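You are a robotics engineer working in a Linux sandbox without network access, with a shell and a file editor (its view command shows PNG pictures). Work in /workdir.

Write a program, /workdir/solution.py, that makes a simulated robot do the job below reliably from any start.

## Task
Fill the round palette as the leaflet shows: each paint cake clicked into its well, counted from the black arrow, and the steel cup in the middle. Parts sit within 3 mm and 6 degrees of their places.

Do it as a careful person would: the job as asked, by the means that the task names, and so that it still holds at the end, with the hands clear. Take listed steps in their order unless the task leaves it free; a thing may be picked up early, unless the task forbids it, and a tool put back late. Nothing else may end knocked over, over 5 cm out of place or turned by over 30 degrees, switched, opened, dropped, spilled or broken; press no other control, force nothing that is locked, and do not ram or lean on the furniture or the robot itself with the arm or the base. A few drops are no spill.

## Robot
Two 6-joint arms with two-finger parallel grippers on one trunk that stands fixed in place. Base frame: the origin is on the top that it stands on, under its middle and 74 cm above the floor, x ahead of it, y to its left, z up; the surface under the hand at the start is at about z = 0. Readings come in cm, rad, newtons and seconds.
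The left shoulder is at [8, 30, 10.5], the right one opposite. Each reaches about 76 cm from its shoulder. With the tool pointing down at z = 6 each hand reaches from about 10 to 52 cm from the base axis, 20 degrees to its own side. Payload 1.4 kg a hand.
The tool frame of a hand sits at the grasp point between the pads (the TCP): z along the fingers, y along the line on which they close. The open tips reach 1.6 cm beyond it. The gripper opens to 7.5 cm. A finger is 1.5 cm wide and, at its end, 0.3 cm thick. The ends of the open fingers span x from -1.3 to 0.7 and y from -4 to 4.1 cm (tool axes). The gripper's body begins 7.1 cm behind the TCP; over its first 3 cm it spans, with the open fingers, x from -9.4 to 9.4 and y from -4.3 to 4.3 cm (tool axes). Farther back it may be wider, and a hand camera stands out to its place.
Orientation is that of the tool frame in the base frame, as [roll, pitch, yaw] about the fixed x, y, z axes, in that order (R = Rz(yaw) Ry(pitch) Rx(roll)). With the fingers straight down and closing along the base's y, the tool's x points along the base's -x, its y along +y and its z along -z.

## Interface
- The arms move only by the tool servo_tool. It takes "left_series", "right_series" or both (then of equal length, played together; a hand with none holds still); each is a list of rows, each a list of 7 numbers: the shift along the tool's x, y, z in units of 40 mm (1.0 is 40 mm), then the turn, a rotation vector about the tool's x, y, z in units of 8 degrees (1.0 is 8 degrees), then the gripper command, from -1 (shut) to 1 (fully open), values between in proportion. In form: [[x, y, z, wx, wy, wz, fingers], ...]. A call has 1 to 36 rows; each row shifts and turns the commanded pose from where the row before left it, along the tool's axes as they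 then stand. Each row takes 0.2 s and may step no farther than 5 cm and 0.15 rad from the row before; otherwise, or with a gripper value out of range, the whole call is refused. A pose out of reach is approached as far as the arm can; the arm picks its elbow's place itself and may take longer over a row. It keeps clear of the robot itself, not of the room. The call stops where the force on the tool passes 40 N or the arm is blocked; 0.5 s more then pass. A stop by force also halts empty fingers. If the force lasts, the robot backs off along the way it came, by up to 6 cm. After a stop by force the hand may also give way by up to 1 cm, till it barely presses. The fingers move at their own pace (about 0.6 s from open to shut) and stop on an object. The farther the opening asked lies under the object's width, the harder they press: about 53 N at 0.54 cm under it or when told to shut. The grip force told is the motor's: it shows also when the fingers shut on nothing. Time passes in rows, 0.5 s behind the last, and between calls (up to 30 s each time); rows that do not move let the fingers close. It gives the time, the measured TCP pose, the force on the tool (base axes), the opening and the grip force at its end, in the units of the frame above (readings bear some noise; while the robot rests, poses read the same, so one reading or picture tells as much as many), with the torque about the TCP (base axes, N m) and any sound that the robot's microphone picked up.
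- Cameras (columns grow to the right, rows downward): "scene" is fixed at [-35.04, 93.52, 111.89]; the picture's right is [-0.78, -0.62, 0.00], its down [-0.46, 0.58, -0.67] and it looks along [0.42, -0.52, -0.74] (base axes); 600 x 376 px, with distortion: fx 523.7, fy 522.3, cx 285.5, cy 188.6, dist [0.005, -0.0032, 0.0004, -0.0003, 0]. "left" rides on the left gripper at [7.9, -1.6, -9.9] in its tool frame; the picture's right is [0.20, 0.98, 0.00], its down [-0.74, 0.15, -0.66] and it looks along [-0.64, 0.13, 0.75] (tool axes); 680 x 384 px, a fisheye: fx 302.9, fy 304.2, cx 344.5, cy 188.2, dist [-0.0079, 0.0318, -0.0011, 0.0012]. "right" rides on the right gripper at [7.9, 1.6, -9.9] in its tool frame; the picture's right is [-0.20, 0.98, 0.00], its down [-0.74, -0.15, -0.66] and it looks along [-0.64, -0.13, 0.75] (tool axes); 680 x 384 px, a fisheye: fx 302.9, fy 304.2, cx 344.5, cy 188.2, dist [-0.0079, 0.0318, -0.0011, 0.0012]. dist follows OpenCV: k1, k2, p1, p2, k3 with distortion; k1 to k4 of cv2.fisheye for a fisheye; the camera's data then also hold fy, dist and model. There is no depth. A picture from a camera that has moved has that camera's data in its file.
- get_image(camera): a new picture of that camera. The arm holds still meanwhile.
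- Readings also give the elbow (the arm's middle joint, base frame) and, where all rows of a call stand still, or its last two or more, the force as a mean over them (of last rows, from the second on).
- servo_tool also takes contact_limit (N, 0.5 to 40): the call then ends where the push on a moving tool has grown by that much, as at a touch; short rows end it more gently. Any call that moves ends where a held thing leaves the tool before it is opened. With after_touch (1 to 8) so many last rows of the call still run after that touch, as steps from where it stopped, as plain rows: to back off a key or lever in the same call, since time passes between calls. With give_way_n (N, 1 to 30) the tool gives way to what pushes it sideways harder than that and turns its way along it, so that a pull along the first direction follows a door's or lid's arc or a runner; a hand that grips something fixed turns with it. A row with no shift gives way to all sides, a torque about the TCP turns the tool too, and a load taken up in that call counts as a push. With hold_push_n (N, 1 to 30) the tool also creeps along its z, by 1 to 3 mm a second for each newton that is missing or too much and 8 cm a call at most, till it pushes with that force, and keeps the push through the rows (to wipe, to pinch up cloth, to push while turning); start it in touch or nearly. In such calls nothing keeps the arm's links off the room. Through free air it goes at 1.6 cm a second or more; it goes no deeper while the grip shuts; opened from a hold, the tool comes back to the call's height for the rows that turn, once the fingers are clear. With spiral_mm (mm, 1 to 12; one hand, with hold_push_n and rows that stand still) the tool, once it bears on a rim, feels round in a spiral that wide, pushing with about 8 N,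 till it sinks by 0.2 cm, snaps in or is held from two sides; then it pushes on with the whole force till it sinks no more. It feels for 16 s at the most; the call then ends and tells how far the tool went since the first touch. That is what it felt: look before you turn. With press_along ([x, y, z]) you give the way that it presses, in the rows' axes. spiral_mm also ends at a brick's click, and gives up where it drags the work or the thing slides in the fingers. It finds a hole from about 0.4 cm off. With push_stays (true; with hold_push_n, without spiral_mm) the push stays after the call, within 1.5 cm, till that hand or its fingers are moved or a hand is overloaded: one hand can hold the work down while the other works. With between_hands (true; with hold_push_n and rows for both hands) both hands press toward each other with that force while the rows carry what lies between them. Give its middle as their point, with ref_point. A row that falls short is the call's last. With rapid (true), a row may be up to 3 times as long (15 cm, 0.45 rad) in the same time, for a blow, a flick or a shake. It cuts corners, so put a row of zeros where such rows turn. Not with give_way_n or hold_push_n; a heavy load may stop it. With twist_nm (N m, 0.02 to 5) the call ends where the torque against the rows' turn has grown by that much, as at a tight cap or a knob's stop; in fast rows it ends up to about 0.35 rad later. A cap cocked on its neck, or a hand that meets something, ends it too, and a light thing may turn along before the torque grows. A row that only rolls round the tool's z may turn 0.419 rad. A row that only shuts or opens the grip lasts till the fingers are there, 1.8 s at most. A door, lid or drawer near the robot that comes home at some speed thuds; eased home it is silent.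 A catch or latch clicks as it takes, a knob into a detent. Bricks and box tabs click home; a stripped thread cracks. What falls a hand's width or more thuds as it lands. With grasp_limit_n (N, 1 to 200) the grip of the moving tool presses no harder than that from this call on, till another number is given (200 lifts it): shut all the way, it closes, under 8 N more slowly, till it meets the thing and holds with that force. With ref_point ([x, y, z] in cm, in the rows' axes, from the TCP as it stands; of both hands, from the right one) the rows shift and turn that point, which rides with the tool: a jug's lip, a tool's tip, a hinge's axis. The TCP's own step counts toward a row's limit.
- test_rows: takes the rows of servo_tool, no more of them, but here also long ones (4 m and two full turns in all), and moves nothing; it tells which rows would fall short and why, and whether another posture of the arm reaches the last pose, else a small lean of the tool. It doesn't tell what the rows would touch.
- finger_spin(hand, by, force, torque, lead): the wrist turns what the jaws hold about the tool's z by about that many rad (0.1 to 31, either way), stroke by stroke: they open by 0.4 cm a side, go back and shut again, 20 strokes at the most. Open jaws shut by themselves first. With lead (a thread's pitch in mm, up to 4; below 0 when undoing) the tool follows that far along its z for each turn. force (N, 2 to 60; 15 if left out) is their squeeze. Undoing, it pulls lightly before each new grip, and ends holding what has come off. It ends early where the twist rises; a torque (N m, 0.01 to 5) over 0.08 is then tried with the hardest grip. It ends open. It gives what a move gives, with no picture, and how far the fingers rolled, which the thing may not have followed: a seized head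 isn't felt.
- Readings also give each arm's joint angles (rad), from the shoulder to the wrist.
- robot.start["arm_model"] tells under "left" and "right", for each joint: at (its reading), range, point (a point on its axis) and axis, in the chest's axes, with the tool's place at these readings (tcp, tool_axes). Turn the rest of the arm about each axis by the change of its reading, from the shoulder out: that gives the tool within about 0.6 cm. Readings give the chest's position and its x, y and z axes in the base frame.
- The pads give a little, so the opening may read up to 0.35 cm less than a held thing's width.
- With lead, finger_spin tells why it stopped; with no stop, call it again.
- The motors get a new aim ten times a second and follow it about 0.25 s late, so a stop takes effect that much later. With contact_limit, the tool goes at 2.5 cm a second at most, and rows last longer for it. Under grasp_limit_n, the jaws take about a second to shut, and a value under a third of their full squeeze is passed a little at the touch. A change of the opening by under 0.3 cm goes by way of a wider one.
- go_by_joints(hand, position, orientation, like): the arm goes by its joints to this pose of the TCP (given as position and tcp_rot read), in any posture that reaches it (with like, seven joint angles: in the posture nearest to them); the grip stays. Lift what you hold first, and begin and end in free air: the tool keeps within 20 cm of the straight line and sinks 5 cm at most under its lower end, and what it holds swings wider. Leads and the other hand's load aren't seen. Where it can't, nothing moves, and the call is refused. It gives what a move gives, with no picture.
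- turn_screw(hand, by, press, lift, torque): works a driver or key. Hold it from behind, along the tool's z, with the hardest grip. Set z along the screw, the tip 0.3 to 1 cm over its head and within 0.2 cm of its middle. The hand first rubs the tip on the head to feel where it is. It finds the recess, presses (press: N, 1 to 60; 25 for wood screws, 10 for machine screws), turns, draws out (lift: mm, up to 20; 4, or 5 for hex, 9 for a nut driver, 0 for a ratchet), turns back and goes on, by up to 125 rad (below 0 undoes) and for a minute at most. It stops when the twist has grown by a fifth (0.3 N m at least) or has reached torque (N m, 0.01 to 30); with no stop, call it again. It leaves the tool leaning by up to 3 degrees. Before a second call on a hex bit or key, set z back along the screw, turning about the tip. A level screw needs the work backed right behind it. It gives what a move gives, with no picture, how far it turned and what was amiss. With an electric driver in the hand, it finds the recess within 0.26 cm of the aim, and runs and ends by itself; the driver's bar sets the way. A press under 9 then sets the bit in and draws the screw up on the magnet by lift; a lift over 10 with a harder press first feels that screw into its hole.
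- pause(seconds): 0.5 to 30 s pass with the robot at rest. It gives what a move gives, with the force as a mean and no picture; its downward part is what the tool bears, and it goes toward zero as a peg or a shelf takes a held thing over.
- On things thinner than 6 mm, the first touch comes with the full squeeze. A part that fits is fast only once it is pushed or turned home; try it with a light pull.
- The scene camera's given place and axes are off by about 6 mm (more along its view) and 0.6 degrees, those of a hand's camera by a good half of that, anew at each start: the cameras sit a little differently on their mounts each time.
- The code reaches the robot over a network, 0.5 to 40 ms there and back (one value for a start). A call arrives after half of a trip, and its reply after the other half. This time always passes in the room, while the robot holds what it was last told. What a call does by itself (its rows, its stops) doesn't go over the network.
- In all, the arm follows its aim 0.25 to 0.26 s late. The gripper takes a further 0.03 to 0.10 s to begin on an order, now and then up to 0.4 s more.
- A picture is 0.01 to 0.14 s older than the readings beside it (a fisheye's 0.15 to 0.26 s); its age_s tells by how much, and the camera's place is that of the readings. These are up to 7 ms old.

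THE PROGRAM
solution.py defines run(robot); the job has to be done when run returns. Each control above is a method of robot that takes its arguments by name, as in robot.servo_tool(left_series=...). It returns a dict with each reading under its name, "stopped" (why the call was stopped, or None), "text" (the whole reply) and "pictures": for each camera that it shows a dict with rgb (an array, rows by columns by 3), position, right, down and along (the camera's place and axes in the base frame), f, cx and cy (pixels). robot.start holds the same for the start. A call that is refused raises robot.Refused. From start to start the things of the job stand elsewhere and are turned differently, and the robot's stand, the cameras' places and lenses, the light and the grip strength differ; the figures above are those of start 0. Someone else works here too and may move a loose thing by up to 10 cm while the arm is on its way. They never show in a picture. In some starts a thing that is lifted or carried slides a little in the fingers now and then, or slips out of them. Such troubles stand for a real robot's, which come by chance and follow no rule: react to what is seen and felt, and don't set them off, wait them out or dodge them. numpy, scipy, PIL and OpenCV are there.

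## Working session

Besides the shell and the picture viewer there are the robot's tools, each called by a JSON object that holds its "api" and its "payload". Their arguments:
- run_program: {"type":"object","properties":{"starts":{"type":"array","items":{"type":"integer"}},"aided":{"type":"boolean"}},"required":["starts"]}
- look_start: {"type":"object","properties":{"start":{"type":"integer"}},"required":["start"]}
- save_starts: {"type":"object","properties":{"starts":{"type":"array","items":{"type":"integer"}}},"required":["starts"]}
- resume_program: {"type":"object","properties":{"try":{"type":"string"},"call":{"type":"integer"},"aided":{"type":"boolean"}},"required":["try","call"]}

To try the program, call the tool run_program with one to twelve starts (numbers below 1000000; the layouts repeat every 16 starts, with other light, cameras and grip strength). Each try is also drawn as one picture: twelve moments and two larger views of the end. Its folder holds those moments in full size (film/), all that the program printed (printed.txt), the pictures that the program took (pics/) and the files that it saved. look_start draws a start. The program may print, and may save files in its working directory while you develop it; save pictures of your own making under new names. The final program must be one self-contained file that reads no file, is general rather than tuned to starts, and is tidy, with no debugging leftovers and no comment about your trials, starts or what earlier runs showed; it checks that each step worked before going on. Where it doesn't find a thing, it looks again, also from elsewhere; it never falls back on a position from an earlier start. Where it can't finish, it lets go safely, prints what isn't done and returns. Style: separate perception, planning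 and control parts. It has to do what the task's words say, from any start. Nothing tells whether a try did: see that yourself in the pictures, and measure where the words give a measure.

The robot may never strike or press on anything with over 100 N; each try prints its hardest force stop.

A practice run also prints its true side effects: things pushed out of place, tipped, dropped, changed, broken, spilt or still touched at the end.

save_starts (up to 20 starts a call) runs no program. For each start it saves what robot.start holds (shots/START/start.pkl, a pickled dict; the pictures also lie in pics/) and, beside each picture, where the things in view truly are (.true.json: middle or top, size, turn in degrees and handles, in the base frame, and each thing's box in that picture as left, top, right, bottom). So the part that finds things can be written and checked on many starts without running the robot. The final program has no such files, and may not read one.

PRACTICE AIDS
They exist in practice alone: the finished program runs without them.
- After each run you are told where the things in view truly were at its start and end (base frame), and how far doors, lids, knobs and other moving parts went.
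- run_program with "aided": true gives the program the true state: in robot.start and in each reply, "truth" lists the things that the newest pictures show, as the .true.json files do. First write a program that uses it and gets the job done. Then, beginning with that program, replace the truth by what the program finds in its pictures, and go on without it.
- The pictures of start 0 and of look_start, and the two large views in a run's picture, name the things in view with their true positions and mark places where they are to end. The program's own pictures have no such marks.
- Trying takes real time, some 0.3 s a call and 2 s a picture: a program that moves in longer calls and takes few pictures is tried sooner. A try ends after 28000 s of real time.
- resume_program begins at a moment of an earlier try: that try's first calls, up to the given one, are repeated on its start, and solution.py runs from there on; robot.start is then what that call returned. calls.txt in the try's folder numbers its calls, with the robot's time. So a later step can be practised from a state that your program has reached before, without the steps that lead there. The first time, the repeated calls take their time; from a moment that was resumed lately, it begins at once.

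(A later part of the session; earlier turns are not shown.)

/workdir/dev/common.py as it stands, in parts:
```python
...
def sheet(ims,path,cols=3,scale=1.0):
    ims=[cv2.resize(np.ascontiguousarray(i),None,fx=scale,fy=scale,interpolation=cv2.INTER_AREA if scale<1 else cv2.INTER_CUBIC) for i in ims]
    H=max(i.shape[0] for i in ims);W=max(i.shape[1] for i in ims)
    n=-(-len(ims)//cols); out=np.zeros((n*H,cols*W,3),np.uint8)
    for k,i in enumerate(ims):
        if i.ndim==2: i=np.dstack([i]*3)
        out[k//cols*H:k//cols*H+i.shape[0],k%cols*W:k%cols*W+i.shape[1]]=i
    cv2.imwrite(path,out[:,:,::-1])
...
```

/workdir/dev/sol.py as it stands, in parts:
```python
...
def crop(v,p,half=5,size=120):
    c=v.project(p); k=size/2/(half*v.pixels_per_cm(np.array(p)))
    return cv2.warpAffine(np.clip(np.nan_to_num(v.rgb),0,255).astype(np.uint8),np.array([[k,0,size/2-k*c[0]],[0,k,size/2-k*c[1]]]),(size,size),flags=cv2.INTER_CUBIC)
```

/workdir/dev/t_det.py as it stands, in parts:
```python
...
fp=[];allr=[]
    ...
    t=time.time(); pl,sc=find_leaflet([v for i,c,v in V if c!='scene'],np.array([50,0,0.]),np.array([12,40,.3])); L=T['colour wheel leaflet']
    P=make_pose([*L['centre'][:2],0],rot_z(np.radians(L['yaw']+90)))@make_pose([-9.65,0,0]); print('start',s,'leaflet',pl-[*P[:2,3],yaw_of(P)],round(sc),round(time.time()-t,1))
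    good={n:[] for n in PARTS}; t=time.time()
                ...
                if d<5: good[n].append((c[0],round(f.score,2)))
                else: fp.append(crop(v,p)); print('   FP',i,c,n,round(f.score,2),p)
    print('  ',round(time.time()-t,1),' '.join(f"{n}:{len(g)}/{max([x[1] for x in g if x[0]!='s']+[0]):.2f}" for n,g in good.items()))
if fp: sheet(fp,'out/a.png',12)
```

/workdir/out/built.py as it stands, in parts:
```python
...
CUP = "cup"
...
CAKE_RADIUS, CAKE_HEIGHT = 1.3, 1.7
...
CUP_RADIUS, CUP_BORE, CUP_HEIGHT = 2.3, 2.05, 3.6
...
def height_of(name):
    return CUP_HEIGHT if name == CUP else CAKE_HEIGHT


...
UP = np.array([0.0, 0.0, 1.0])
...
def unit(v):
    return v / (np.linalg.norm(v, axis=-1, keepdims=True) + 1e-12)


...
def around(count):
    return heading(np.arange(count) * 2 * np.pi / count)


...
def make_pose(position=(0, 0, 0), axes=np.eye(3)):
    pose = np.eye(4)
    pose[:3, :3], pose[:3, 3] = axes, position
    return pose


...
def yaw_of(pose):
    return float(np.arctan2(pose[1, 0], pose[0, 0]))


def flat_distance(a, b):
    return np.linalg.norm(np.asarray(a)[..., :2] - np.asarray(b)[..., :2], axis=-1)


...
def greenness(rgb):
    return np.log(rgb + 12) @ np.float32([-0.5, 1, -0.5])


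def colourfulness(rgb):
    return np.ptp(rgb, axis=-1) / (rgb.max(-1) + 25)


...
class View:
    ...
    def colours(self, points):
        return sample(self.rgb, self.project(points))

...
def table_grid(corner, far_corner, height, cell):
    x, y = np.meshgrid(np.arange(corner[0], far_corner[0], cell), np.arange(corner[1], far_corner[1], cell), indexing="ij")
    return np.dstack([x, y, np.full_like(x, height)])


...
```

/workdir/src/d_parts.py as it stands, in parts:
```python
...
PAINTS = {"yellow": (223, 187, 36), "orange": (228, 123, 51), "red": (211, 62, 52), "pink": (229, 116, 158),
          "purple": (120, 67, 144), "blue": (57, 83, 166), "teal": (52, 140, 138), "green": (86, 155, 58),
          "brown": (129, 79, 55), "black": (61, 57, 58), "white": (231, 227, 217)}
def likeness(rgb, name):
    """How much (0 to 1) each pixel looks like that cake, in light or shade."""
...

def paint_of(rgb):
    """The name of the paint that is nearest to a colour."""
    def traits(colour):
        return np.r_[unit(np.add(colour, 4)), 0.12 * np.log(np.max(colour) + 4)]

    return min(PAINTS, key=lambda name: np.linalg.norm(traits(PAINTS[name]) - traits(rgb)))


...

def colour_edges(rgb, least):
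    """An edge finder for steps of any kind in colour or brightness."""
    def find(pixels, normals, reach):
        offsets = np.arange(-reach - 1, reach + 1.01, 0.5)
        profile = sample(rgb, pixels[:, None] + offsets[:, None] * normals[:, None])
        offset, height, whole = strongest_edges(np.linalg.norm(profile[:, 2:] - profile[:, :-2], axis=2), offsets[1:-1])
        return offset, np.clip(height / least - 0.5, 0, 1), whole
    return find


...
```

```bash
cd /workdir && python - <<'E'
s=open('src/d_parts.py').read()
a=s.index("def paint_of"); b=s.index("def colour_edges")
new='''def paint_of(colours):
    """For each colour, the name of the nearest paint."""
    def traits(rgb):
        return np.c_[unit(rgb + 4), 0.12 * np.log(rgb.max(1) + 4)]

    return np.array(list(PAINTS))[cdist(traits(colours), traits(np.array(list(PAINTS.values())))).argmin(1)]


def is_table(rgb):
    return (greenness(rgb) > 0.06) & (colourfulness(rgb) < 0.3)


def is_ground(rgb):
    """Table, board or palette, as against the room around them."""
    return is_table(rgb) | (colourfulness(rgb) < 0.14)


def cake_votes(view, name, places, directions):
    """Per place and direction: is there paint inside a cake's outline, and ground outside it?"""
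    facing = ((view.eye - places) @ directions.T > 0)[..., None]
    inside = view.colours(places[:, None] + 0.75 * directions + CAKE_HEIGHT * UP)
    outside = view.colours(places[:, None] + 1.75 * directions + ~facing * CAKE_HEIGHT * UP)
    step = likeness(inside, name) - np.maximum(likeness(outside, name), 0.8 * ~is_ground(outside))
    return np.clip(step / (0.12 if name == "black" else 0.3) - 0.5, -0.5, 1)


def cup_votes(view, places, directions):
    """Per place and direction: is there a thin bright rim around a dark grey mouth?"""
    radii = (CUP_BORE + CUP_RADIUS) / 2 + 0.13 * np.arange(-5, 6)
    rgb = view.colours(places[:, None] + radii[:, None, None, None] * directions + CUP_HEIGHT * UP)
    shine = np.log(rgb[..., 0] + 30) - 2 * greenness(rgb)
    ridge = (shine[3:-3] - np.maximum(shine[:-6], np.minimum(shine[6:], np.log(130)))).max(0)
    return np.clip(ridge / 0.07 - 0.5, -0.5, 1) * ((rgb[0, ..., 0] < 160) & (colourfulness(rgb[0]) < 0.18))


def part_scores(view, name, places, directions=16):
    votes = cup_votes(view, places, around(directions)) if name == CUP else cake_votes(view, name, places, around(directions))
    return np.nansum(votes, 1) / np.maximum(np.isfinite(votes).sum(1), 0.75 * directions)


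@dataclass
class Sighting:
    score: float
    pose: np.ndarray  # the middle of the underside; z is the part's axis


def find_parts(view, names, corner, far_corner, floor, cell):
    """For each name, the likely places of that part within a stretch of the table, the best first."""
    grid = table_grid(corner, far_corner, floor, cell).reshape(-1, 3)
    grid = grid[unit(view.eye - grid)[:, 2] > 0.42]
    tops = {height: view.colours(grid + height * UP) for height in set(map(height_of, names))}
    taken = {height: np.isfinite(top[:, 0]) & (np.abs(greenness(top) - 0.2) > 0.1) | (colourfulness(top) > 0.3) for height, top in tops.items()}
    paints = {height: paint_of(top[taken[height]]) for height, top in tops.items()}
    found = {name: [] for name in names}
    for name in names:
        height = height_of(name)
        places = grid[taken[height]][np.isin(paints[height], ["black", "white"] if name == CUP else [name])]
        places = places[part_scores(view, name, places, 3) > 0.4]
        scores = part_scores(view, name, places)
        while len(found[name]) < 3 and scores.max(initial=0) > 0.5:
            near = flat_distance(places, places[scores.argmax()]) < 2
            found[name].append(Sighting(scores.max(), make_pose(places[near & (scores > scores.max() - 0.1)].mean(0))))
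            scores[near] = 0
    return found


'''
open('src/d_parts.py','w').write(s[:a]+new+s[b:])
s=open('dev/t_det.py').read()
s=s.replace(".2,.25)",".2,.35)").replace("if d<5:","if d<7.5:").replace("else: fp.append(crop(v,p)); print('   FP',i,c,n,round(f.score,2),p)","else: fp.append((f.score,cv2.putText(crop(v,p),f'{c[0]} {n} {f.score:.2f}',(2,12),0,.42,(255,0,0))))")
s=s.replace("if fp: sheet(fp,'out/a.png',12)","print(len(fp)); sheet([x[1] for x in sorted(fp,key=lambda x:-x[0])[:75]],'out/a.png',15)").replace("{n}:","{n[:3]}:").replace("print('start',s,'leaflet',pl-[*P[:2,3],yaw_of(P)],round(sc),round(time.time()-t,1))","pass")
open('dev/t_det.py','w').write(s)
E
python dev/t_det.py 2>&1 | tail -20
```

```text
   2.9 yel:15/1.00 ora:4/1.00 red:7/1.00 pin:9/1.00 pur:5/1.00 blu:5/1.00 tea:6/1.00 gre:8/1.00 bro:5/1.00 bla:7/1.00 whi:5/1.00 cup:5/1.00
   2.3 yel:13/1.00 ora:7/1.00 red:4/1.00 pin:8/1.00 pur:9/1.00 blu:10/1.00 tea:10/1.00 gre:8/1.00 bro:13/1.00 bla:8/1.00 whi:7/1.00 cup:7/1.00
   2.7 yel:3/1.00 ora:8/1.00 red:4/1.00 pin:8/1.00 pur:9/1.00 blu:8/1.00 tea:6/1.00 gre:7/1.00 bro:12/1.00 bla:8/1.00 whi:7/1.00 cup:3/1.00
   2.5 yel:9/1.00 ora:8/1.00 red:2/1.00 pin:9/1.00 pur:8/1.00 blu:9/1.00 tea:5/1.00 gre:7/1.00 bro:5/1.00 bla:10/1.00 whi:12/1.00 cup:6/1.00
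   2.4 yel:8/1.00 ora:4/1.00 red:8/1.00 pin:9/1.00 pur:8/1.00 blu:12/1.00 tea:7/1.00 gre:8/1.00 bro:10/1.00 bla:4/1.00 whi:7/1.00 cup:5/1.00
   2.4 yel:8/1.00 ora:8/1.00 red:9/1.00 pin:11/1.00 pur:10/1.00 blu:3/1.00 tea:12/1.00 gre:9/1.00 bro:9/1.00 bla:7/1.00 whi:6/1.00 cup:7/1.00
   2.4 yel:10/1.00 ora:11/1.00 red:4/0.93 pin:19/1.00 pur:7/1.00 blu:7/1.00 tea:12/1.00 gre:10/1.00 bro:7/1.00 bla:5/1.00 whi:7/1.00 cup:7/1.00
   2.4 yel:8/1.00 ora:15/1.00 red:9/1.00 pin:7/1.00 pur:9/1.00 blu:8/1.00 tea:8/1.00 gre:9/1.00 bro:5/1.00 bla:12/1.00 whi:8/1.00 cup:6/1.00
   2.4 yel:7/1.00 ora:10/1.00 red:6/1.00 pin:8/1.00 pur:8/1.00 blu:8/1.00 tea:10/1.00 gre:7/1.00 bro:8/1.00 bla:12/1.00 whi:8/1.00 cup:3/0.90
622
```

View /workdir/out/a.png

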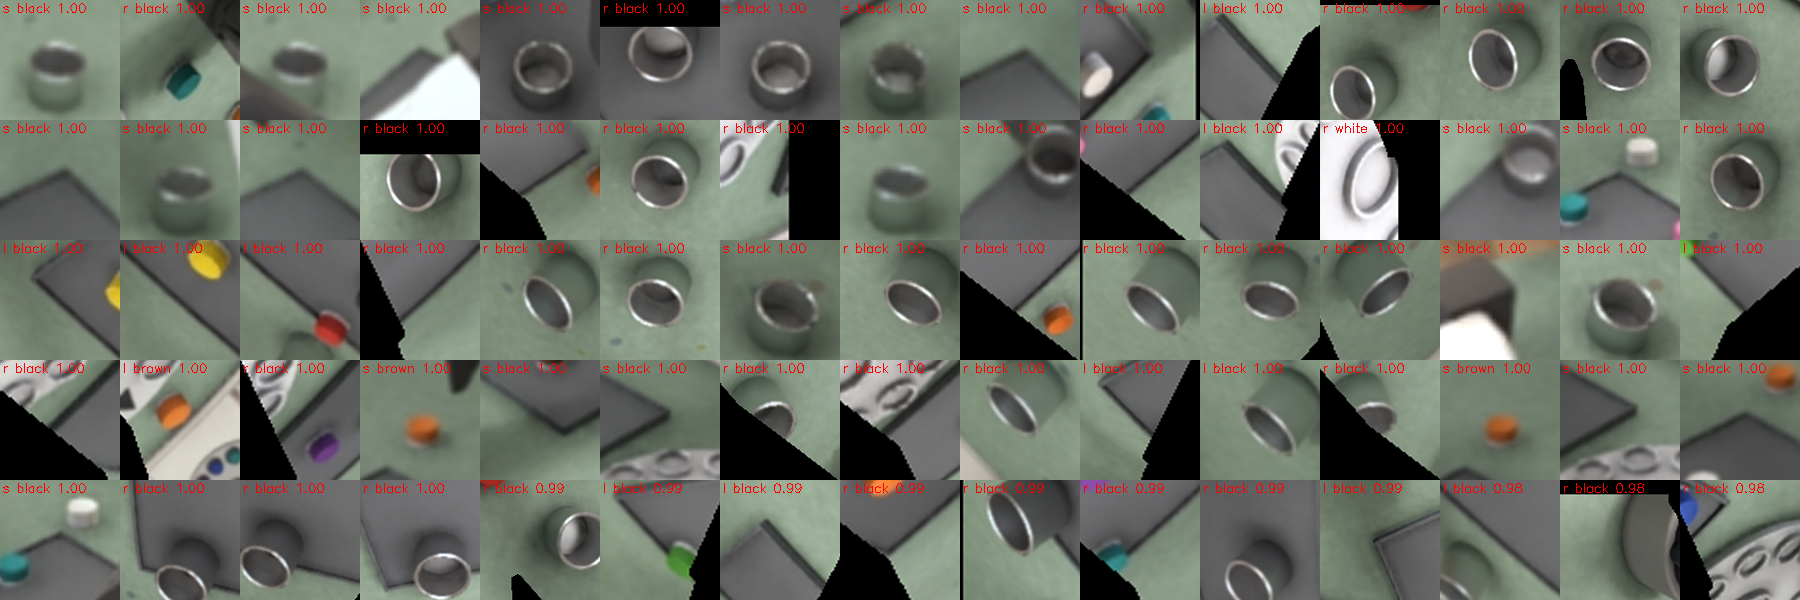

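```bash
cd /workdir; ls; wc -l src/*.py dev/*.py exp/*.py; cat src/a_head.py src/b_geom.py
```

```text
dev
exp
out
pics
runs
shots
solution.py
src
start0
   54 src/a_head.py
  186 src/b_geom.py
  308 src/c_view.py
  144 src/d_parts.py
   31 src/d_sheet.py
   67 src/e_cal.py
    6 dev/cache.py
   40 dev/common.py
   60 dev/fingers.py
   67 dev/fingers2.py
   55 dev/geo.py
   24 dev/m2.py
    9 dev/m3.py
    7 dev/m4.py
   20 dev/montage.py
   57 dev/sol.py
    7 dev/t_age.py
   27 dev/t_cal.py
   21 dev/t_col.py
   18 dev/t_det.py
   30 dev/t_geo.py
   18 dev/t_pal.py
   15 dev/t_pal2.py
   45 exp/base.py
   33 exp/e1.py
   25 exp/e2.py
   86 exp/e3.py
   93 exp/e4.py
   80 exp/e5.py
   76 exp/e6.py
   47 exp/head.py
 1756 total
"""Fill the round palette as its leaflet shows.

Lengths are in cm, angles in rad, and a pose is a 4 x 4 matrix in the base frame.
The file has five parts: the job, geometry, perception, planning and control.
"""
import functools
import itertools
from dataclasses import dataclass, field

import cv2
import numpy as np
from scipy.spatial.distance import cdist
from scipy.spatial.transform import Rotation

# ======================================================================
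# The job: what the leaflet shows, and the sizes of the things
# ======================================================================

# Clockwise from the arrow. This is also the order of the leaflet's steps.
CAKES = ("yellow", "orange", "red", "pink", "purple", "blue", "teal", "green", "brown", "black", "white")
CUP = "cup"
PARTS = CAKES + (CUP,)

CAKE_RADIUS, CAKE_HEIGHT = 1.3, 1.7
PAINT_RADIUS, PAINT_BASE = 1.27, 0.5  # the coloured part of a cake stands on a grey foot
CUP_RADIUS, CUP_BORE, CUP_HEIGHT = 2.3, 2.05, 3.6
PLATE_RADIUS, PLATE_TOP = 10.3, 1.2
SLOT_CIRCLE, SLOT_ANGLE = 8.04, np.pi / 6
WELL_RING = (1.37, 1.635, 1.8)  # inner radius, outer radius, top
CUP_RING = (2.405, 2.745, 1.97)
ARROW = np.array([[6.91, -1.31, PLATE_TOP], [9.72, 0.0, PLATE_TOP], [6.91, 1.31, PLATE_TOP]])
BOARD_FLOOR, BOARD_RIM = 0.6, 1.0
LEAFLET_WIDTH, LEAFLET_DEPTH, LEAFLET_HEIGHT, LEAFLET_LEAN = 42.0, 19.3, 26.5, np.pi / 6


def radius_of(name):
    return CUP_RADIUS if name == CUP else CAKE_RADIUS


def height_of(name):
    return CUP_HEIGHT if name == CUP else CAKE_HEIGHT


def ring_of(name):
    return CUP_RING if name == CUP else WELL_RING


def seat_of(name):
    """The middle of a seated part's underside in the palette's frame, whose x is the arrow."""
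    if name == CUP:
        return np.array([0.0, 0.0, PLATE_TOP])
    return SLOT_CIRCLE * heading(-SLOT_ANGLE * (CAKES.index(name) + 1)) + PLATE_TOP * UP


# ======================================================================
# Geometry and the arms' kinematics
# ======================================================================

UP = np.array([0.0, 0.0, 1.0])
MIRROR = {"left": -1, "right": 1}  # the left arm is the mirror image of the right one
ARM_BASE = {"left": np.array([6.0, 30.0, 0.0]), "right": np.array([6.0, -30.0, 0.0])}
SHOULDER = np.array([2.0, 0.0, 10.5])
UPPER_ARM, FOREARM, WRIST = 26.4, np.array([-6.0, 0.0, 24.5]), 7.4
WRIST_TO_TCP = np.array([4.4, 0.0, 16.63])
JOINT_RANGE = np.array([[-2.58, 3.01], [-1.535, 2.059], [0.6, 3.054], [-1.535, 1.535], [0.035, 3.106], [-2.059, 2.059]])
FULL_OPENING = 7.5


def unit(v):
    return v / (np.linalg.norm(v, axis=-1, keepdims=True) + 1e-12)


def heading(angle):
    angle = np.asarray(angle, float)
    return np.stack([np.cos(angle), np.sin(angle), 0 * angle], -1)


def around(count):
    return heading(np.arange(count) * 2 * np.pi / count)


def wrap(angle, period=2 * np.pi):
    return (angle + period / 2) % period - period / 2


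def rot_x(angle):
    c, s = np.cos(angle), np.sin(angle)
    return np.array([[1, 0, 0], [0, c, -s], [0, s, c]])


def rot_y(angle):
    c, s = np.cos(angle), np.sin(angle)
    return np.array([[c, 0, s], [0, 1, 0], [-s, 0, c]])


def rot_z(angle):
    c, s = np.cos(angle), np.sin(angle)
    return np.array([[c, -s, 0], [s, c, 0], [0, 0, 1]])


def from_rotvec(vector):
    return cv2.Rodrigues(np.asarray(vector, float))[0]


def to_rotvec(axes):
    return Rotation.from_matrix(axes).as_rotvec()


def angle_between(a, b):
    return float(np.arccos(np.clip(unit(a) @ unit(b), -1, 1)))


def turn_onto(a, b):
    """The smallest rotation that takes direction a to direction b."""
    axis = np.cross(a, b)
    if np.linalg.norm(axis) < 1e-9:
        axis = np.cross(a, np.eye(3)[np.argmin(np.abs(a))])
    return from_rotvec(unit(axis) * angle_between(a, b))


def make_pose(position=(0, 0, 0), axes=np.eye(3)):
    pose = np.eye(4)
    pose[:3, :3], pose[:3, 3] = axes, position
    return pose


def invert(pose):
    return make_pose(-pose[:3, 3] @ pose[:3, :3], pose[:3, :3].T)


def transform(pose, points):
    return np.asarray(points, float) @ pose[:3, :3].T + pose[:3, 3]


def shifted(pose, shift):
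    return make_pose(pose[:3, 3] + shift, pose[:3, :3])


def displaced(pose, change):
    """The pose after a shift and a turn about its own origin, both in the parent's axes."""
    return make_pose(pose[:3, 3] + change[:3], from_rotvec(change[3:]) @ pose[:3, :3])


def difference(pose, reference):
    return np.r_[pose[:3, 3] - reference[:3, 3], to_rotvec(pose[:3, :3] @ reference[:3, :3].T)]


def yaw_of(pose):
    return float(np.arctan2(pose[1, 0], pose[0, 0]))


def flat_distance(a, b):
    return np.linalg.norm(np.asarray(a)[..., :2] - np.asarray(b)[..., :2], axis=-1)


def bearing(side, point):
    """The direction of a point as seen from that arm's base."""
    return float(np.arctan2(point[1] - ARM_BASE[side][1], point[0] - ARM_BASE[side][0]))


def tool_axes(yaw, lean=0.0):
    """Fingers down, the camera facing along yaw; a positive lean swings the tips ahead."""
    return rot_z(yaw) @ rot_y(np.pi - lean)


def arm_chain(side, joints):
    """The tool's pose, and the places of shoulder, elbow, forearm's end and wrist."""
    sign = MIRROR[side]
    swing = rot_z(sign * joints[0])
    upper, fore, hand = (swing @ rot_y(a) for a in np.cumsum(joints[1:4]))
    points = ARM_BASE[side] + np.cumsum([swing @ SHOULDER, UPPER_ARM * upper[:, 2], fore @ FOREARM, WRIST * hand[:, 2]], 0)
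    axes = hand @ rot_x(sign * (joints[4] - np.pi / 2)) @ rot_z(sign * joints[5])
    return make_pose(points[3] + axes @ WRIST_TO_TCP, axes), points


def joints_for(side, pose):
    """The elbow-up joint angles for a tool pose, whatever their limits."""
    sign = MIRROR[side]
    wrist = transform(pose, -WRIST_TO_TCP)
    swing = bearing(side, wrist)
    local = rot_z(-swing) @ pose[:3, :3]
    pitch = np.arctan2(local[0, 2], local[2, 2]) % (2 * np.pi)
    out = flat_distance(wrist, ARM_BASE[side]) - SHOULDER[0] - WRIST * np.sin(pitch)
    up = wrist[2] - SHOULDER[2] - WRIST * np.cos(pitch)
    fore = np.linalg.norm(FOREARM)
    cosine = np.clip((out ** 2 + up ** 2 - UPPER_ARM ** 2 - fore ** 2) / (2 * UPPER_ARM * fore), -1, 1)
    bend = np.arccos(cosine)
    lift = np.arctan2(out, up) - np.arctan2(fore * np.sin(bend), UPPER_ARM + fore * cosine)
    elbow = bend - np.arctan2(FOREARM[0], FOREARM[2])
    return np.array([sign * swing, lift, elbow, pitch - lift - elbow,
                     np.pi / 2 - sign * np.arcsin(np.clip(local[1, 2], -1, 1)), sign * np.arctan2(local[1, 0], local[1, 1])])


def joint_margin(joints):
    return min((joints - JOINT_RANGE[:, 0]).min(), (JOINT_RANGE[:, 1] - joints).min())


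# Bodies are arrays (n, 4) of spheres: middle and radius.

def spheres_between(start, end, count):
    return np.linspace(start, end, count)


def moved_spheres(pose, spheres):
    return np.c_[transform(pose, spheres[:, :3]), spheres[:, 3]]


@functools.lru_cache
def hand_spheres(side, opening):
    finger = np.vstack([spheres_between((0.5, 0.15, 1.4, 0.2), (0.5, 0.35, -1.5, 0.4), 4),
                        spheres_between((-0.2, 0.15, 1.4, 0.2), (-2.4, 0.35, -1.5, 0.4), 5),
                        [(0.3, 0.7, -3.3, 0.8), (-3.7, 0.7, -3.6, 0.8)],
                        spheres_between((-0.1, 1.1, -5.8, 1.2), (-8.4, 1.1, -6.8, 1.1), 5)]) + [0, opening / 2, 0, 0]
    rail = [(x, y, -8.4, 1.5) for x in (-2.4, -6.4) for y in (-3.2, 0, 3.2)]
    body = spheres_between((-4.4, 0, -11, 3.1), (-4.4, 0, -17, 3.1), 3)
    camera = spheres_between((0, 0, -13.5, 0.9), (8.7, 1.7 * MIRROR[side], -10.8, 1.7), 4)
    return np.vstack([finger, finger * [1, -1, 1, 1], rail, body, camera])


def arm_spheres(side, tool, opening):
    """The arm as two bodies: from its base to the forearm, and the wrist with the hand."""
    _, (shoulder, elbow, forearm, wrist) = arm_chain(side, joints_for(side, tool))
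    across = np.cross(UP, heading(bearing(side, wrist)))
    ahead, raised = np.cross(unit(wrist - forearm), across), np.cross(unit(forearm - elbow), across)
    links = np.vstack([spheres_between((0, -7.5, 0, 4), (0, 7.5, 0, 4), 4) + [*ARM_BASE[side], 0],
                       spheres_between([*ARM_BASE[side] + 2.5 * UP, 3.6], [*shoulder, 3.8], 3),
                       spheres_between([*shoulder, 3.3], [*elbow, 4.3], 8)[1:],
                       spheres_between([*elbow + 0.2 * (forearm - elbow) + 4.7 * raised, 4.3], [*forearm, 3.2], 6)])
    hand = np.vstack([[*forearm, 4.0], [*wrist + 6 * ahead, 4.0], moved_spheres(tool, hand_spheres(side, round(opening, 1)))])
    return links, hand


MAST = np.vstack([(0, 0, 1.5, 4.8), (0, 0, 5.7, 4.6), spheres_between((-1.7, 0, 10, 3.1), (-17, 0, 52, 2.3), 15)])


def gaps(spheres, others):
    """For each sphere, its distance from the nearest of the others."""
    return (cdist(spheres[:, :3], others[:, :3]) - others[:, 3]).min(1) - spheres[:, 3]
```

```bash
cd /workdir; cat src/c_view.py
```

```text
# ======================================================================
# Perception: pictures and contour fitting
# ======================================================================


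def sample(image, pixels):
    """Values of a float image between its pixels; NaN outside it."""
    flat = np.asarray(pixels, np.float32).reshape(-1, 2)
    grid = np.pad(flat, ((0, 256 - len(flat) % 256), (0, 0))).reshape(-1, 256, 2)
    values = cv2.remap(image, grid, None, cv2.INTER_LINEAR, borderValue=(np.nan,) * 3)
    return values.reshape(-1, *image.shape[2:])[:len(flat)].reshape(*np.shape(pixels)[:-1], *image.shape[2:])


def given_camera_pose(picture):
    u, _, vt = np.linalg.svd(np.column_stack([picture["right"], picture["down"], picture["along"]]))
    return make_pose(picture["position"], u @ vt)


TABLE_COLOUR = np.array([137.0, 153.0, 133.0], np.float32)  # in white light


def greenness(rgb):
    return np.log(rgb + 12) @ np.float32([-0.5, 1, -0.5])


def colourfulness(rgb):
    return np.ptp(rgb, axis=-1) / (rgb.max(-1) + 25)


def balanced(rgb):
    """The picture without its colour cast and at a standard brightness; the table top is the reference."""
    green = greenness(rgb)
    table = (green > 0.07) & (green < 0.3)
    return rgb * TABLE_COLOUR / np.median(rgb[table], 0) if table.sum() > 500 else rgb


class View:
    """A picture with its lens and its camera's pose. Pixels that show nothing of use are NaN."""

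    def __init__(self, picture, pose):
        self.pose = pose
        self.focal = np.array([picture["f"], picture.get("fy", picture["f"])])
        self.centre = np.array([picture["cx"], picture["cy"]])
        self.fisheye = picture.get("model") == "fisheye"
        self.dist = np.array(picture.get("dist", np.zeros(5)), float)
        self.rgb = balanced(cv2.GaussianBlur(np.asarray(picture["rgb"], np.float32), (0, 0), 0.6))
        if self.fisheye:
            self.hide(cv2.dilate(cv2.erode(np.uint8(self.rgb.max(2) < 8), np.ones((7, 7))), np.ones((15, 15))))

    @property
    def eye(self):
        return self.pose[:3, 3]

    def hide(self, mask):
        self.rgb[mask > 0] = np.nan

    def project(self, points):
        local = (np.asarray(points, float) - self.eye) @ self.pose[:3, :3]
        if self.fisheye:
            off_axis = np.hypot(local[..., 0], local[..., 1]) + 1e-12
            theta = np.arctan2(off_axis, local[..., 2])
            bent = theta * np.polyval([*self.dist[3::-1], 1], np.minimum(theta, 1.3) ** 2)
            return local[..., :2] * (bent / off_axis)[..., None] * self.focal + self.centre
        x, y = np.moveaxis(local[..., :2] / np.maximum(local[..., 2:], 1e-3), -1, 0)
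        k1, k2, p1, p2, k3 = self.dist
        r2 = np.minimum(x * x + y * y, 2.0)
        gain = 1 + r2 * (k1 + r2 * (k2 + r2 * k3))
        return np.stack([x * gain + 2 * p1 * x * y + p2 * (r2 + 2 * x * x),
                         y * gain + 2 * p2 * x * y + p1 * (r2 + 2 * y * y)], -1) * self.focal + self.centre

    def colours(self, points):
        return sample(self.rgb, self.project(points))

    def pixels_per_cm(self, point):
        return self.focal[0] / np.linalg.norm(point - self.eye)

    def silhouette(self, solids, margin=0):
        """A mask of the convex solids that are given by their corners."""
        mask = np.zeros(self.rgb.shape[:2], np.uint8)
        for corners in solids:
            pixels = np.clip(self.project(corners), -4000, 4000)
            cv2.fillConvexPoly(mask, cv2.convexHull(np.int32(np.round(pixels))), 1)
        return cv2.dilate(mask, cv2.getStructuringElement(cv2.MORPH_ELLIPSE, (2 * margin + 1,) * 2))


def cylinder(pose, radius, height):
    rim = radius * around(16)
    return transform(pose, np.vstack([rim, rim + height * UP]))


# A contour is an array (n, 3, 3). For each of its points it holds the place, the
# direction along the contour, and the direction across it in which the picture gets brighter.

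def circle_contour(centre, radius, count, brighter_outside):
    radial = around(count)
    return np.stack([centre + radius * radial, np.cross(UP, radial), radial if brighter_outside else -radial], 1)


def line_contour(start, end, count, brighter):
    points = start + np.linspace(0.12, 0.88, count)[:, None] * (end - start)
    return np.stack([points, np.tile(unit(end - start), (count, 1)), np.tile(brighter, (count, 1))], 1)


def contour_in_view(view, pose, contour):
    """The pixels of a contour, and its normals there, which point to the brighter side."""
    pixels = view.project(transform(pose, contour[:, 0]))
    along, across = (view.project(transform(pose, contour[:, 0] + 0.01 * contour[:, k])) - pixels for k in (1, 2))
    normals = unit(along[:, ::-1] * [1, -1])
    return pixels, normals * np.where((normals * across).sum(1) < 0, -1, 1)[:, None]


def strongest_edges(strength, offsets):
    """For each row, the offset and height of its peak. Rows with gaps or without a peak get height 0."""
    whole = np.isfinite(strength).all(1)
    strength = np.nan_to_num(strength)
    best = strength.argmax(1)
    inner, rows = np.clip(best, 1, len(offsets) - 2), np.arange(len(best))
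    before, peak, after = (strength[rows, inner + k] for k in (-1, 0, 1))
    between = np.clip(0.5 * (before - after) / (before - 2 * peak + after - 1e-9), -1, 1)
    return offsets[inner] + between * (offsets[1] - offsets[0]), peak * (whole & (best == inner)), whole


def brightness_edges(image, least):
    """An edge finder for steps in brightness of at least that size."""
    def find(pixels, normals, reach):
        offsets = np.arange(-reach - 1, reach + 1.01, 0.5)
        profile = sample(image, pixels[:, None] + offsets[:, None] * normals[:, None])
        offset, height, whole = strongest_edges(profile[:, 2:] - profile[:, :-2], offsets[1:-1])
        return offset, np.clip(height / least - 0.5, 0, 1), whole
    return find


@dataclass
class Fit:
    pose: np.ndarray
    seen: int = 0  # contour points in view
    matched: int = 0  # those of them that lie on an edge

    @property
    def support(self):
        return self.matched / max(self.seen, 1)


def fit_contours(view, pose, features, reach, expected, spread):
    """Move a pose so that its contours meet the edges found within reach pixels of them.

    features holds pairs of a contour and its edge finder. The pose is drawn toward the
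    expected one; spread tells how far it may stray from it (three shifts, three turns).
    """
    found = []
    for contour, find in features:
        pixels, normals = contour_in_view(view, pose, contour)
        offset, weight, whole = find(pixels, normals, reach)
        found.append((contour[:, 0], pixels + offset[:, None] * normals, normals, weight, whole))
    points, edges, normals, weight, whole = (np.concatenate(column) for column in zip(*found))

    def misses(trial):
        return ((view.project(transform(trial, points)) - edges) * normals).sum(1)

    pull = np.diag(np.asarray(spread, float) ** -2)
    for tolerance in np.geomspace(reach / 2, max(reach / 6, 0.45), 4):
        miss = misses(pose)
        slope = np.column_stack([(misses(displaced(pose, 1e-4 * axis)) - miss) / 1e-4 for axis in np.eye(6)])
        weighted = slope.T * weight / (1 + (miss / tolerance) ** 2) / max(reach / 3, 1) ** 2
        pose = displaced(pose, -np.linalg.solve(weighted @ slope + pull, weighted @ miss + pull @ difference(pose, expected)))
    return Fit(pose, int(whole.sum()), int(((weight > 0.3) & (np.abs(misses(pose)) < 0.9)).sum()))


def table_grid(corner, far_corner, height, cell):
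    x, y = np.meshgrid(np.arange(corner[0], far_corner[0], cell), np.arange(corner[1], far_corner[1], cell), indexing="ij")
    return np.dstack([x, y, np.full_like(x, height)])


def peaks(score, apart, least, most):
    """Indices of the highest local maxima of a map, the best first."""
    is_peak = (score >= cv2.dilate(score, np.ones((2 * apart + 1,) * 2))) & (score > least)
    return sorted(map(tuple, np.argwhere(is_peak)), key=lambda index: -score[index])[:most]


# ======================================================================
# Perception: the hand in its own camera
# ======================================================================

# A finger with its pad at y = 0: tip (inner, outer, rear), bend, shoulder, and the pad's rear corner.
FINGER = np.array([[0.75, -0.03, 1.35], [0.89, 0.18, 1.26], [-0.41, -0.07, 1.21],
                   [0.92, 0.645, -1.49], [0.96, 2.085, -5.04], [-4.49, 0.12, -3.51]])


def finger_corners(opening, sign, corners=FINGER):
    return (corners + [0, opening / 2, 0]) * [1, sign, 1]


def gripper_solids(opening):
    """Convex pieces that cover the gripper as its own camera sees it, in the tool's frame."""
    waist = [[0.92, 0, -1.49], [-2.8, 0, -1.49], [-2.8, 0.5, -1.49], FINGER[3]]
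    neck = [[1.0, 0.2, -4.0], [1.0, 1.75, -4.0], [-5.0, 0.1, -4.0], [-5.0, 1.5, -4.0]]
    root = list(itertools.product((1.05, -6.8), (0.15, 2.4), (-5.4, -7.6)))
    solids = [finger_corners(opening, sign, np.vstack(piece))
              for sign in (1, -1) for piece in ((FINGER[:3], waist), (waist, neck), (neck, root))]
    rail = [np.array(list(itertools.product((1.2, -8.5), (y, y + 2), (-6.3, -11)))) for y in range(-6, 6, 2)]
    return solids + rail


def find_camera_mount(picture, expected, opening):
    """Where a hand's camera truly sits in the tool's frame, from the outline of the open fingers."""
    lines = []
    for sign in (1, -1):
        inner, outer, rear, bend, shoulder, heel = finger_corners(opening, sign)
        outward = np.array([0.0, sign, 0.0])
        lines += [line_contour(outer, bend, 14, outward), line_contour(bend, shoulder, 14, outward),
                  line_contour(rear, heel, 18, -outward), line_contour(inner, rear, 4, -outward),
                  line_contour(inner, outer, 3, UP)]
    view = View(picture, expected)
    grey = view.rgb.mean(2)
    fit = Fit(np.eye(4))
    for reach in (24, 14, 8, 4, 2, 2):
        finder = brightness_edges(np.log(grey + 10), 0.05) if reach > 2 else brightness_edges(grey, 5)
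        fit = fit_contours(view, fit.pose, [(np.vstack(lines), finder)], reach, np.eye(4), [0.4] * 3 + [0.005] * 3)
    return Fit(invert(fit.pose) @ expected, fit.seen, fit.matched)


# ======================================================================
# Perception: the palette
# ======================================================================

PLATE_EDGE = circle_contour(PLATE_TOP * UP, PLATE_RADIUS, 150, False)
ARROW_EDGE = np.vstack([line_contour(a, b, 10, unit(np.cross(b - a, UP))) for a, b in zip(ARROW, np.roll(ARROW, -1, 0))])


def ring_contour(name):
    inner, outer, top = ring_of(name)
    centre = np.r_[seat_of(name)[:2], top]
    count = int(18 * inner)
    return np.vstack([circle_contour(centre, inner, count, True), circle_contour(centre, outer, count, False)])


def contour_contrast(view, image, pose, contour, width, full):
    """For each point, how clearly (-1 to 1) the image steps up across the contour; NaN where it is hidden."""
    pixels, normals = contour_in_view(view, pose, contour)
    return np.clip((sample(image, pixels + width * normals) - sample(image, pixels - width * normals)) / full, -1, 1)


def plate_outline(view, pose):
    """The plate's silhouette: its upper edge on the far side, its lower edge on the near side."""
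    outline = PLATE_EDGE.copy()
    toward_eye = transform(invert(pose), view.eye) - outline[:, 0]
    outline[(toward_eye * outline[:, 2]).sum(1) < 0, 0, 2] = 0
    return outline


def plate_candidates(view, corner, far_corner):
    """Middles of white discs of the plate's size within a stretch of the table."""
    cell, count = 0.4, 34
    grid = table_grid(np.subtract(corner, count * cell), np.add(far_corner, count * cell), PLATE_TOP, cell)
    rgb = view.colours(grid)
    white = (greenness(rgb) < 0.08) & (colourfulness(rgb) < 0.2) & (rgb[..., 0] > 135)
    votes = np.float32(np.where(np.isnan(rgb[..., 0]), 0, np.where(white, 1, -1)))
    distance = cell * np.hypot(*np.mgrid[-count:count + 1, -count:count + 1])
    kernel = np.float32(np.where(distance < PLATE_RADIUS, 1, np.where(distance < count * cell, -1, 0)))
    score = cv2.filter2D(votes, -1, kernel / np.abs(kernel).sum())[count:-count, count:-count]
    return [grid[count:, count:][index] * [1, 1, 0] for index in peaks(score, 8, 0.1, 3)]


def fit_palette(view, image, centre, yaw, filled, spread):
    """Fit the palette from a guess of its middle. Also tells whether the arrow showed its turn.

    Without the arrow, the turn that is nearest to yaw is taken among those that fit the wells.
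    """
    off_the_table = brightness_edges(cv2.GaussianBlur(-np.clip(greenness(view.rgb), 0, 0.2), (5, 5), 1), 0.015)
    expected = make_pose(centre, rot_z(yaw))
    fit = Fit(expected)
    for reach in (1.3, 0.7, 0.3):
        pixels = max(reach * view.pixels_per_cm(centre), 2)
        fit = fit_contours(view, fit.pose, [(plate_outline(view, fit.pose), off_the_table)], pixels, expected, spread)

    def turned(angle):
        return fit.pose @ make_pose(axes=rot_z(angle))

    def best_turn(contour, angles, width, full):
        scores = [np.nansum(contour_contrast(view, image, turned(a), contour, width, full)) for a in angles]
        return angles[np.argmax(scores)], max(scores) / len(contour)

    width = max(0.13 * view.pixels_per_cm(centre), 1)
    rings = np.vstack([ARROW_EDGE] + [ring_contour(name) for name in PARTS])
    fit.pose = turned(best_turn(rings, np.arange(-0.5, 0.5, 1 / 40) * SLOT_ANGLE, width, 0.15)[0])
    angle, clearness = best_turn(ARROW_EDGE, np.arange(12) * SLOT_ANGLE, 2 * width, 0.6)
    if clearness > 0.7:
        fit.pose = turned(angle)
    expected = make_pose(centre, rot_z(yaw_of(fit.pose)))
    for reach in (1.5 * width, width, width, 1.5):
        seated = [cylinder(fit.pose @ make_pose(seat_of(name) + 0.6 * UP), radius_of(name), height_of(name) - 0.6) for name in filled]
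        edges = brightness_edges(np.where(view.silhouette(seated) > 0, np.float32(np.nan), image), 0.03)
        fit = fit_contours(view, fit.pose, [(np.vstack([PLATE_EDGE, rings]), edges)], max(reach, 1.5), expected, spread)
    return fit, clearness


def find_palette(view, corner, far_corner, yaw, filled, spread):
    image = np.log(view.rgb[..., 0] + 30)
    best = None
    for centre in plate_candidates(view, corner, far_corner):
        found = fit_palette(view, image, centre, yaw, filled, spread)
        if best is None or found[0].matched > best[0].matched:
            best = found
        if best[0].support > 0.7:
            break
    return best
```

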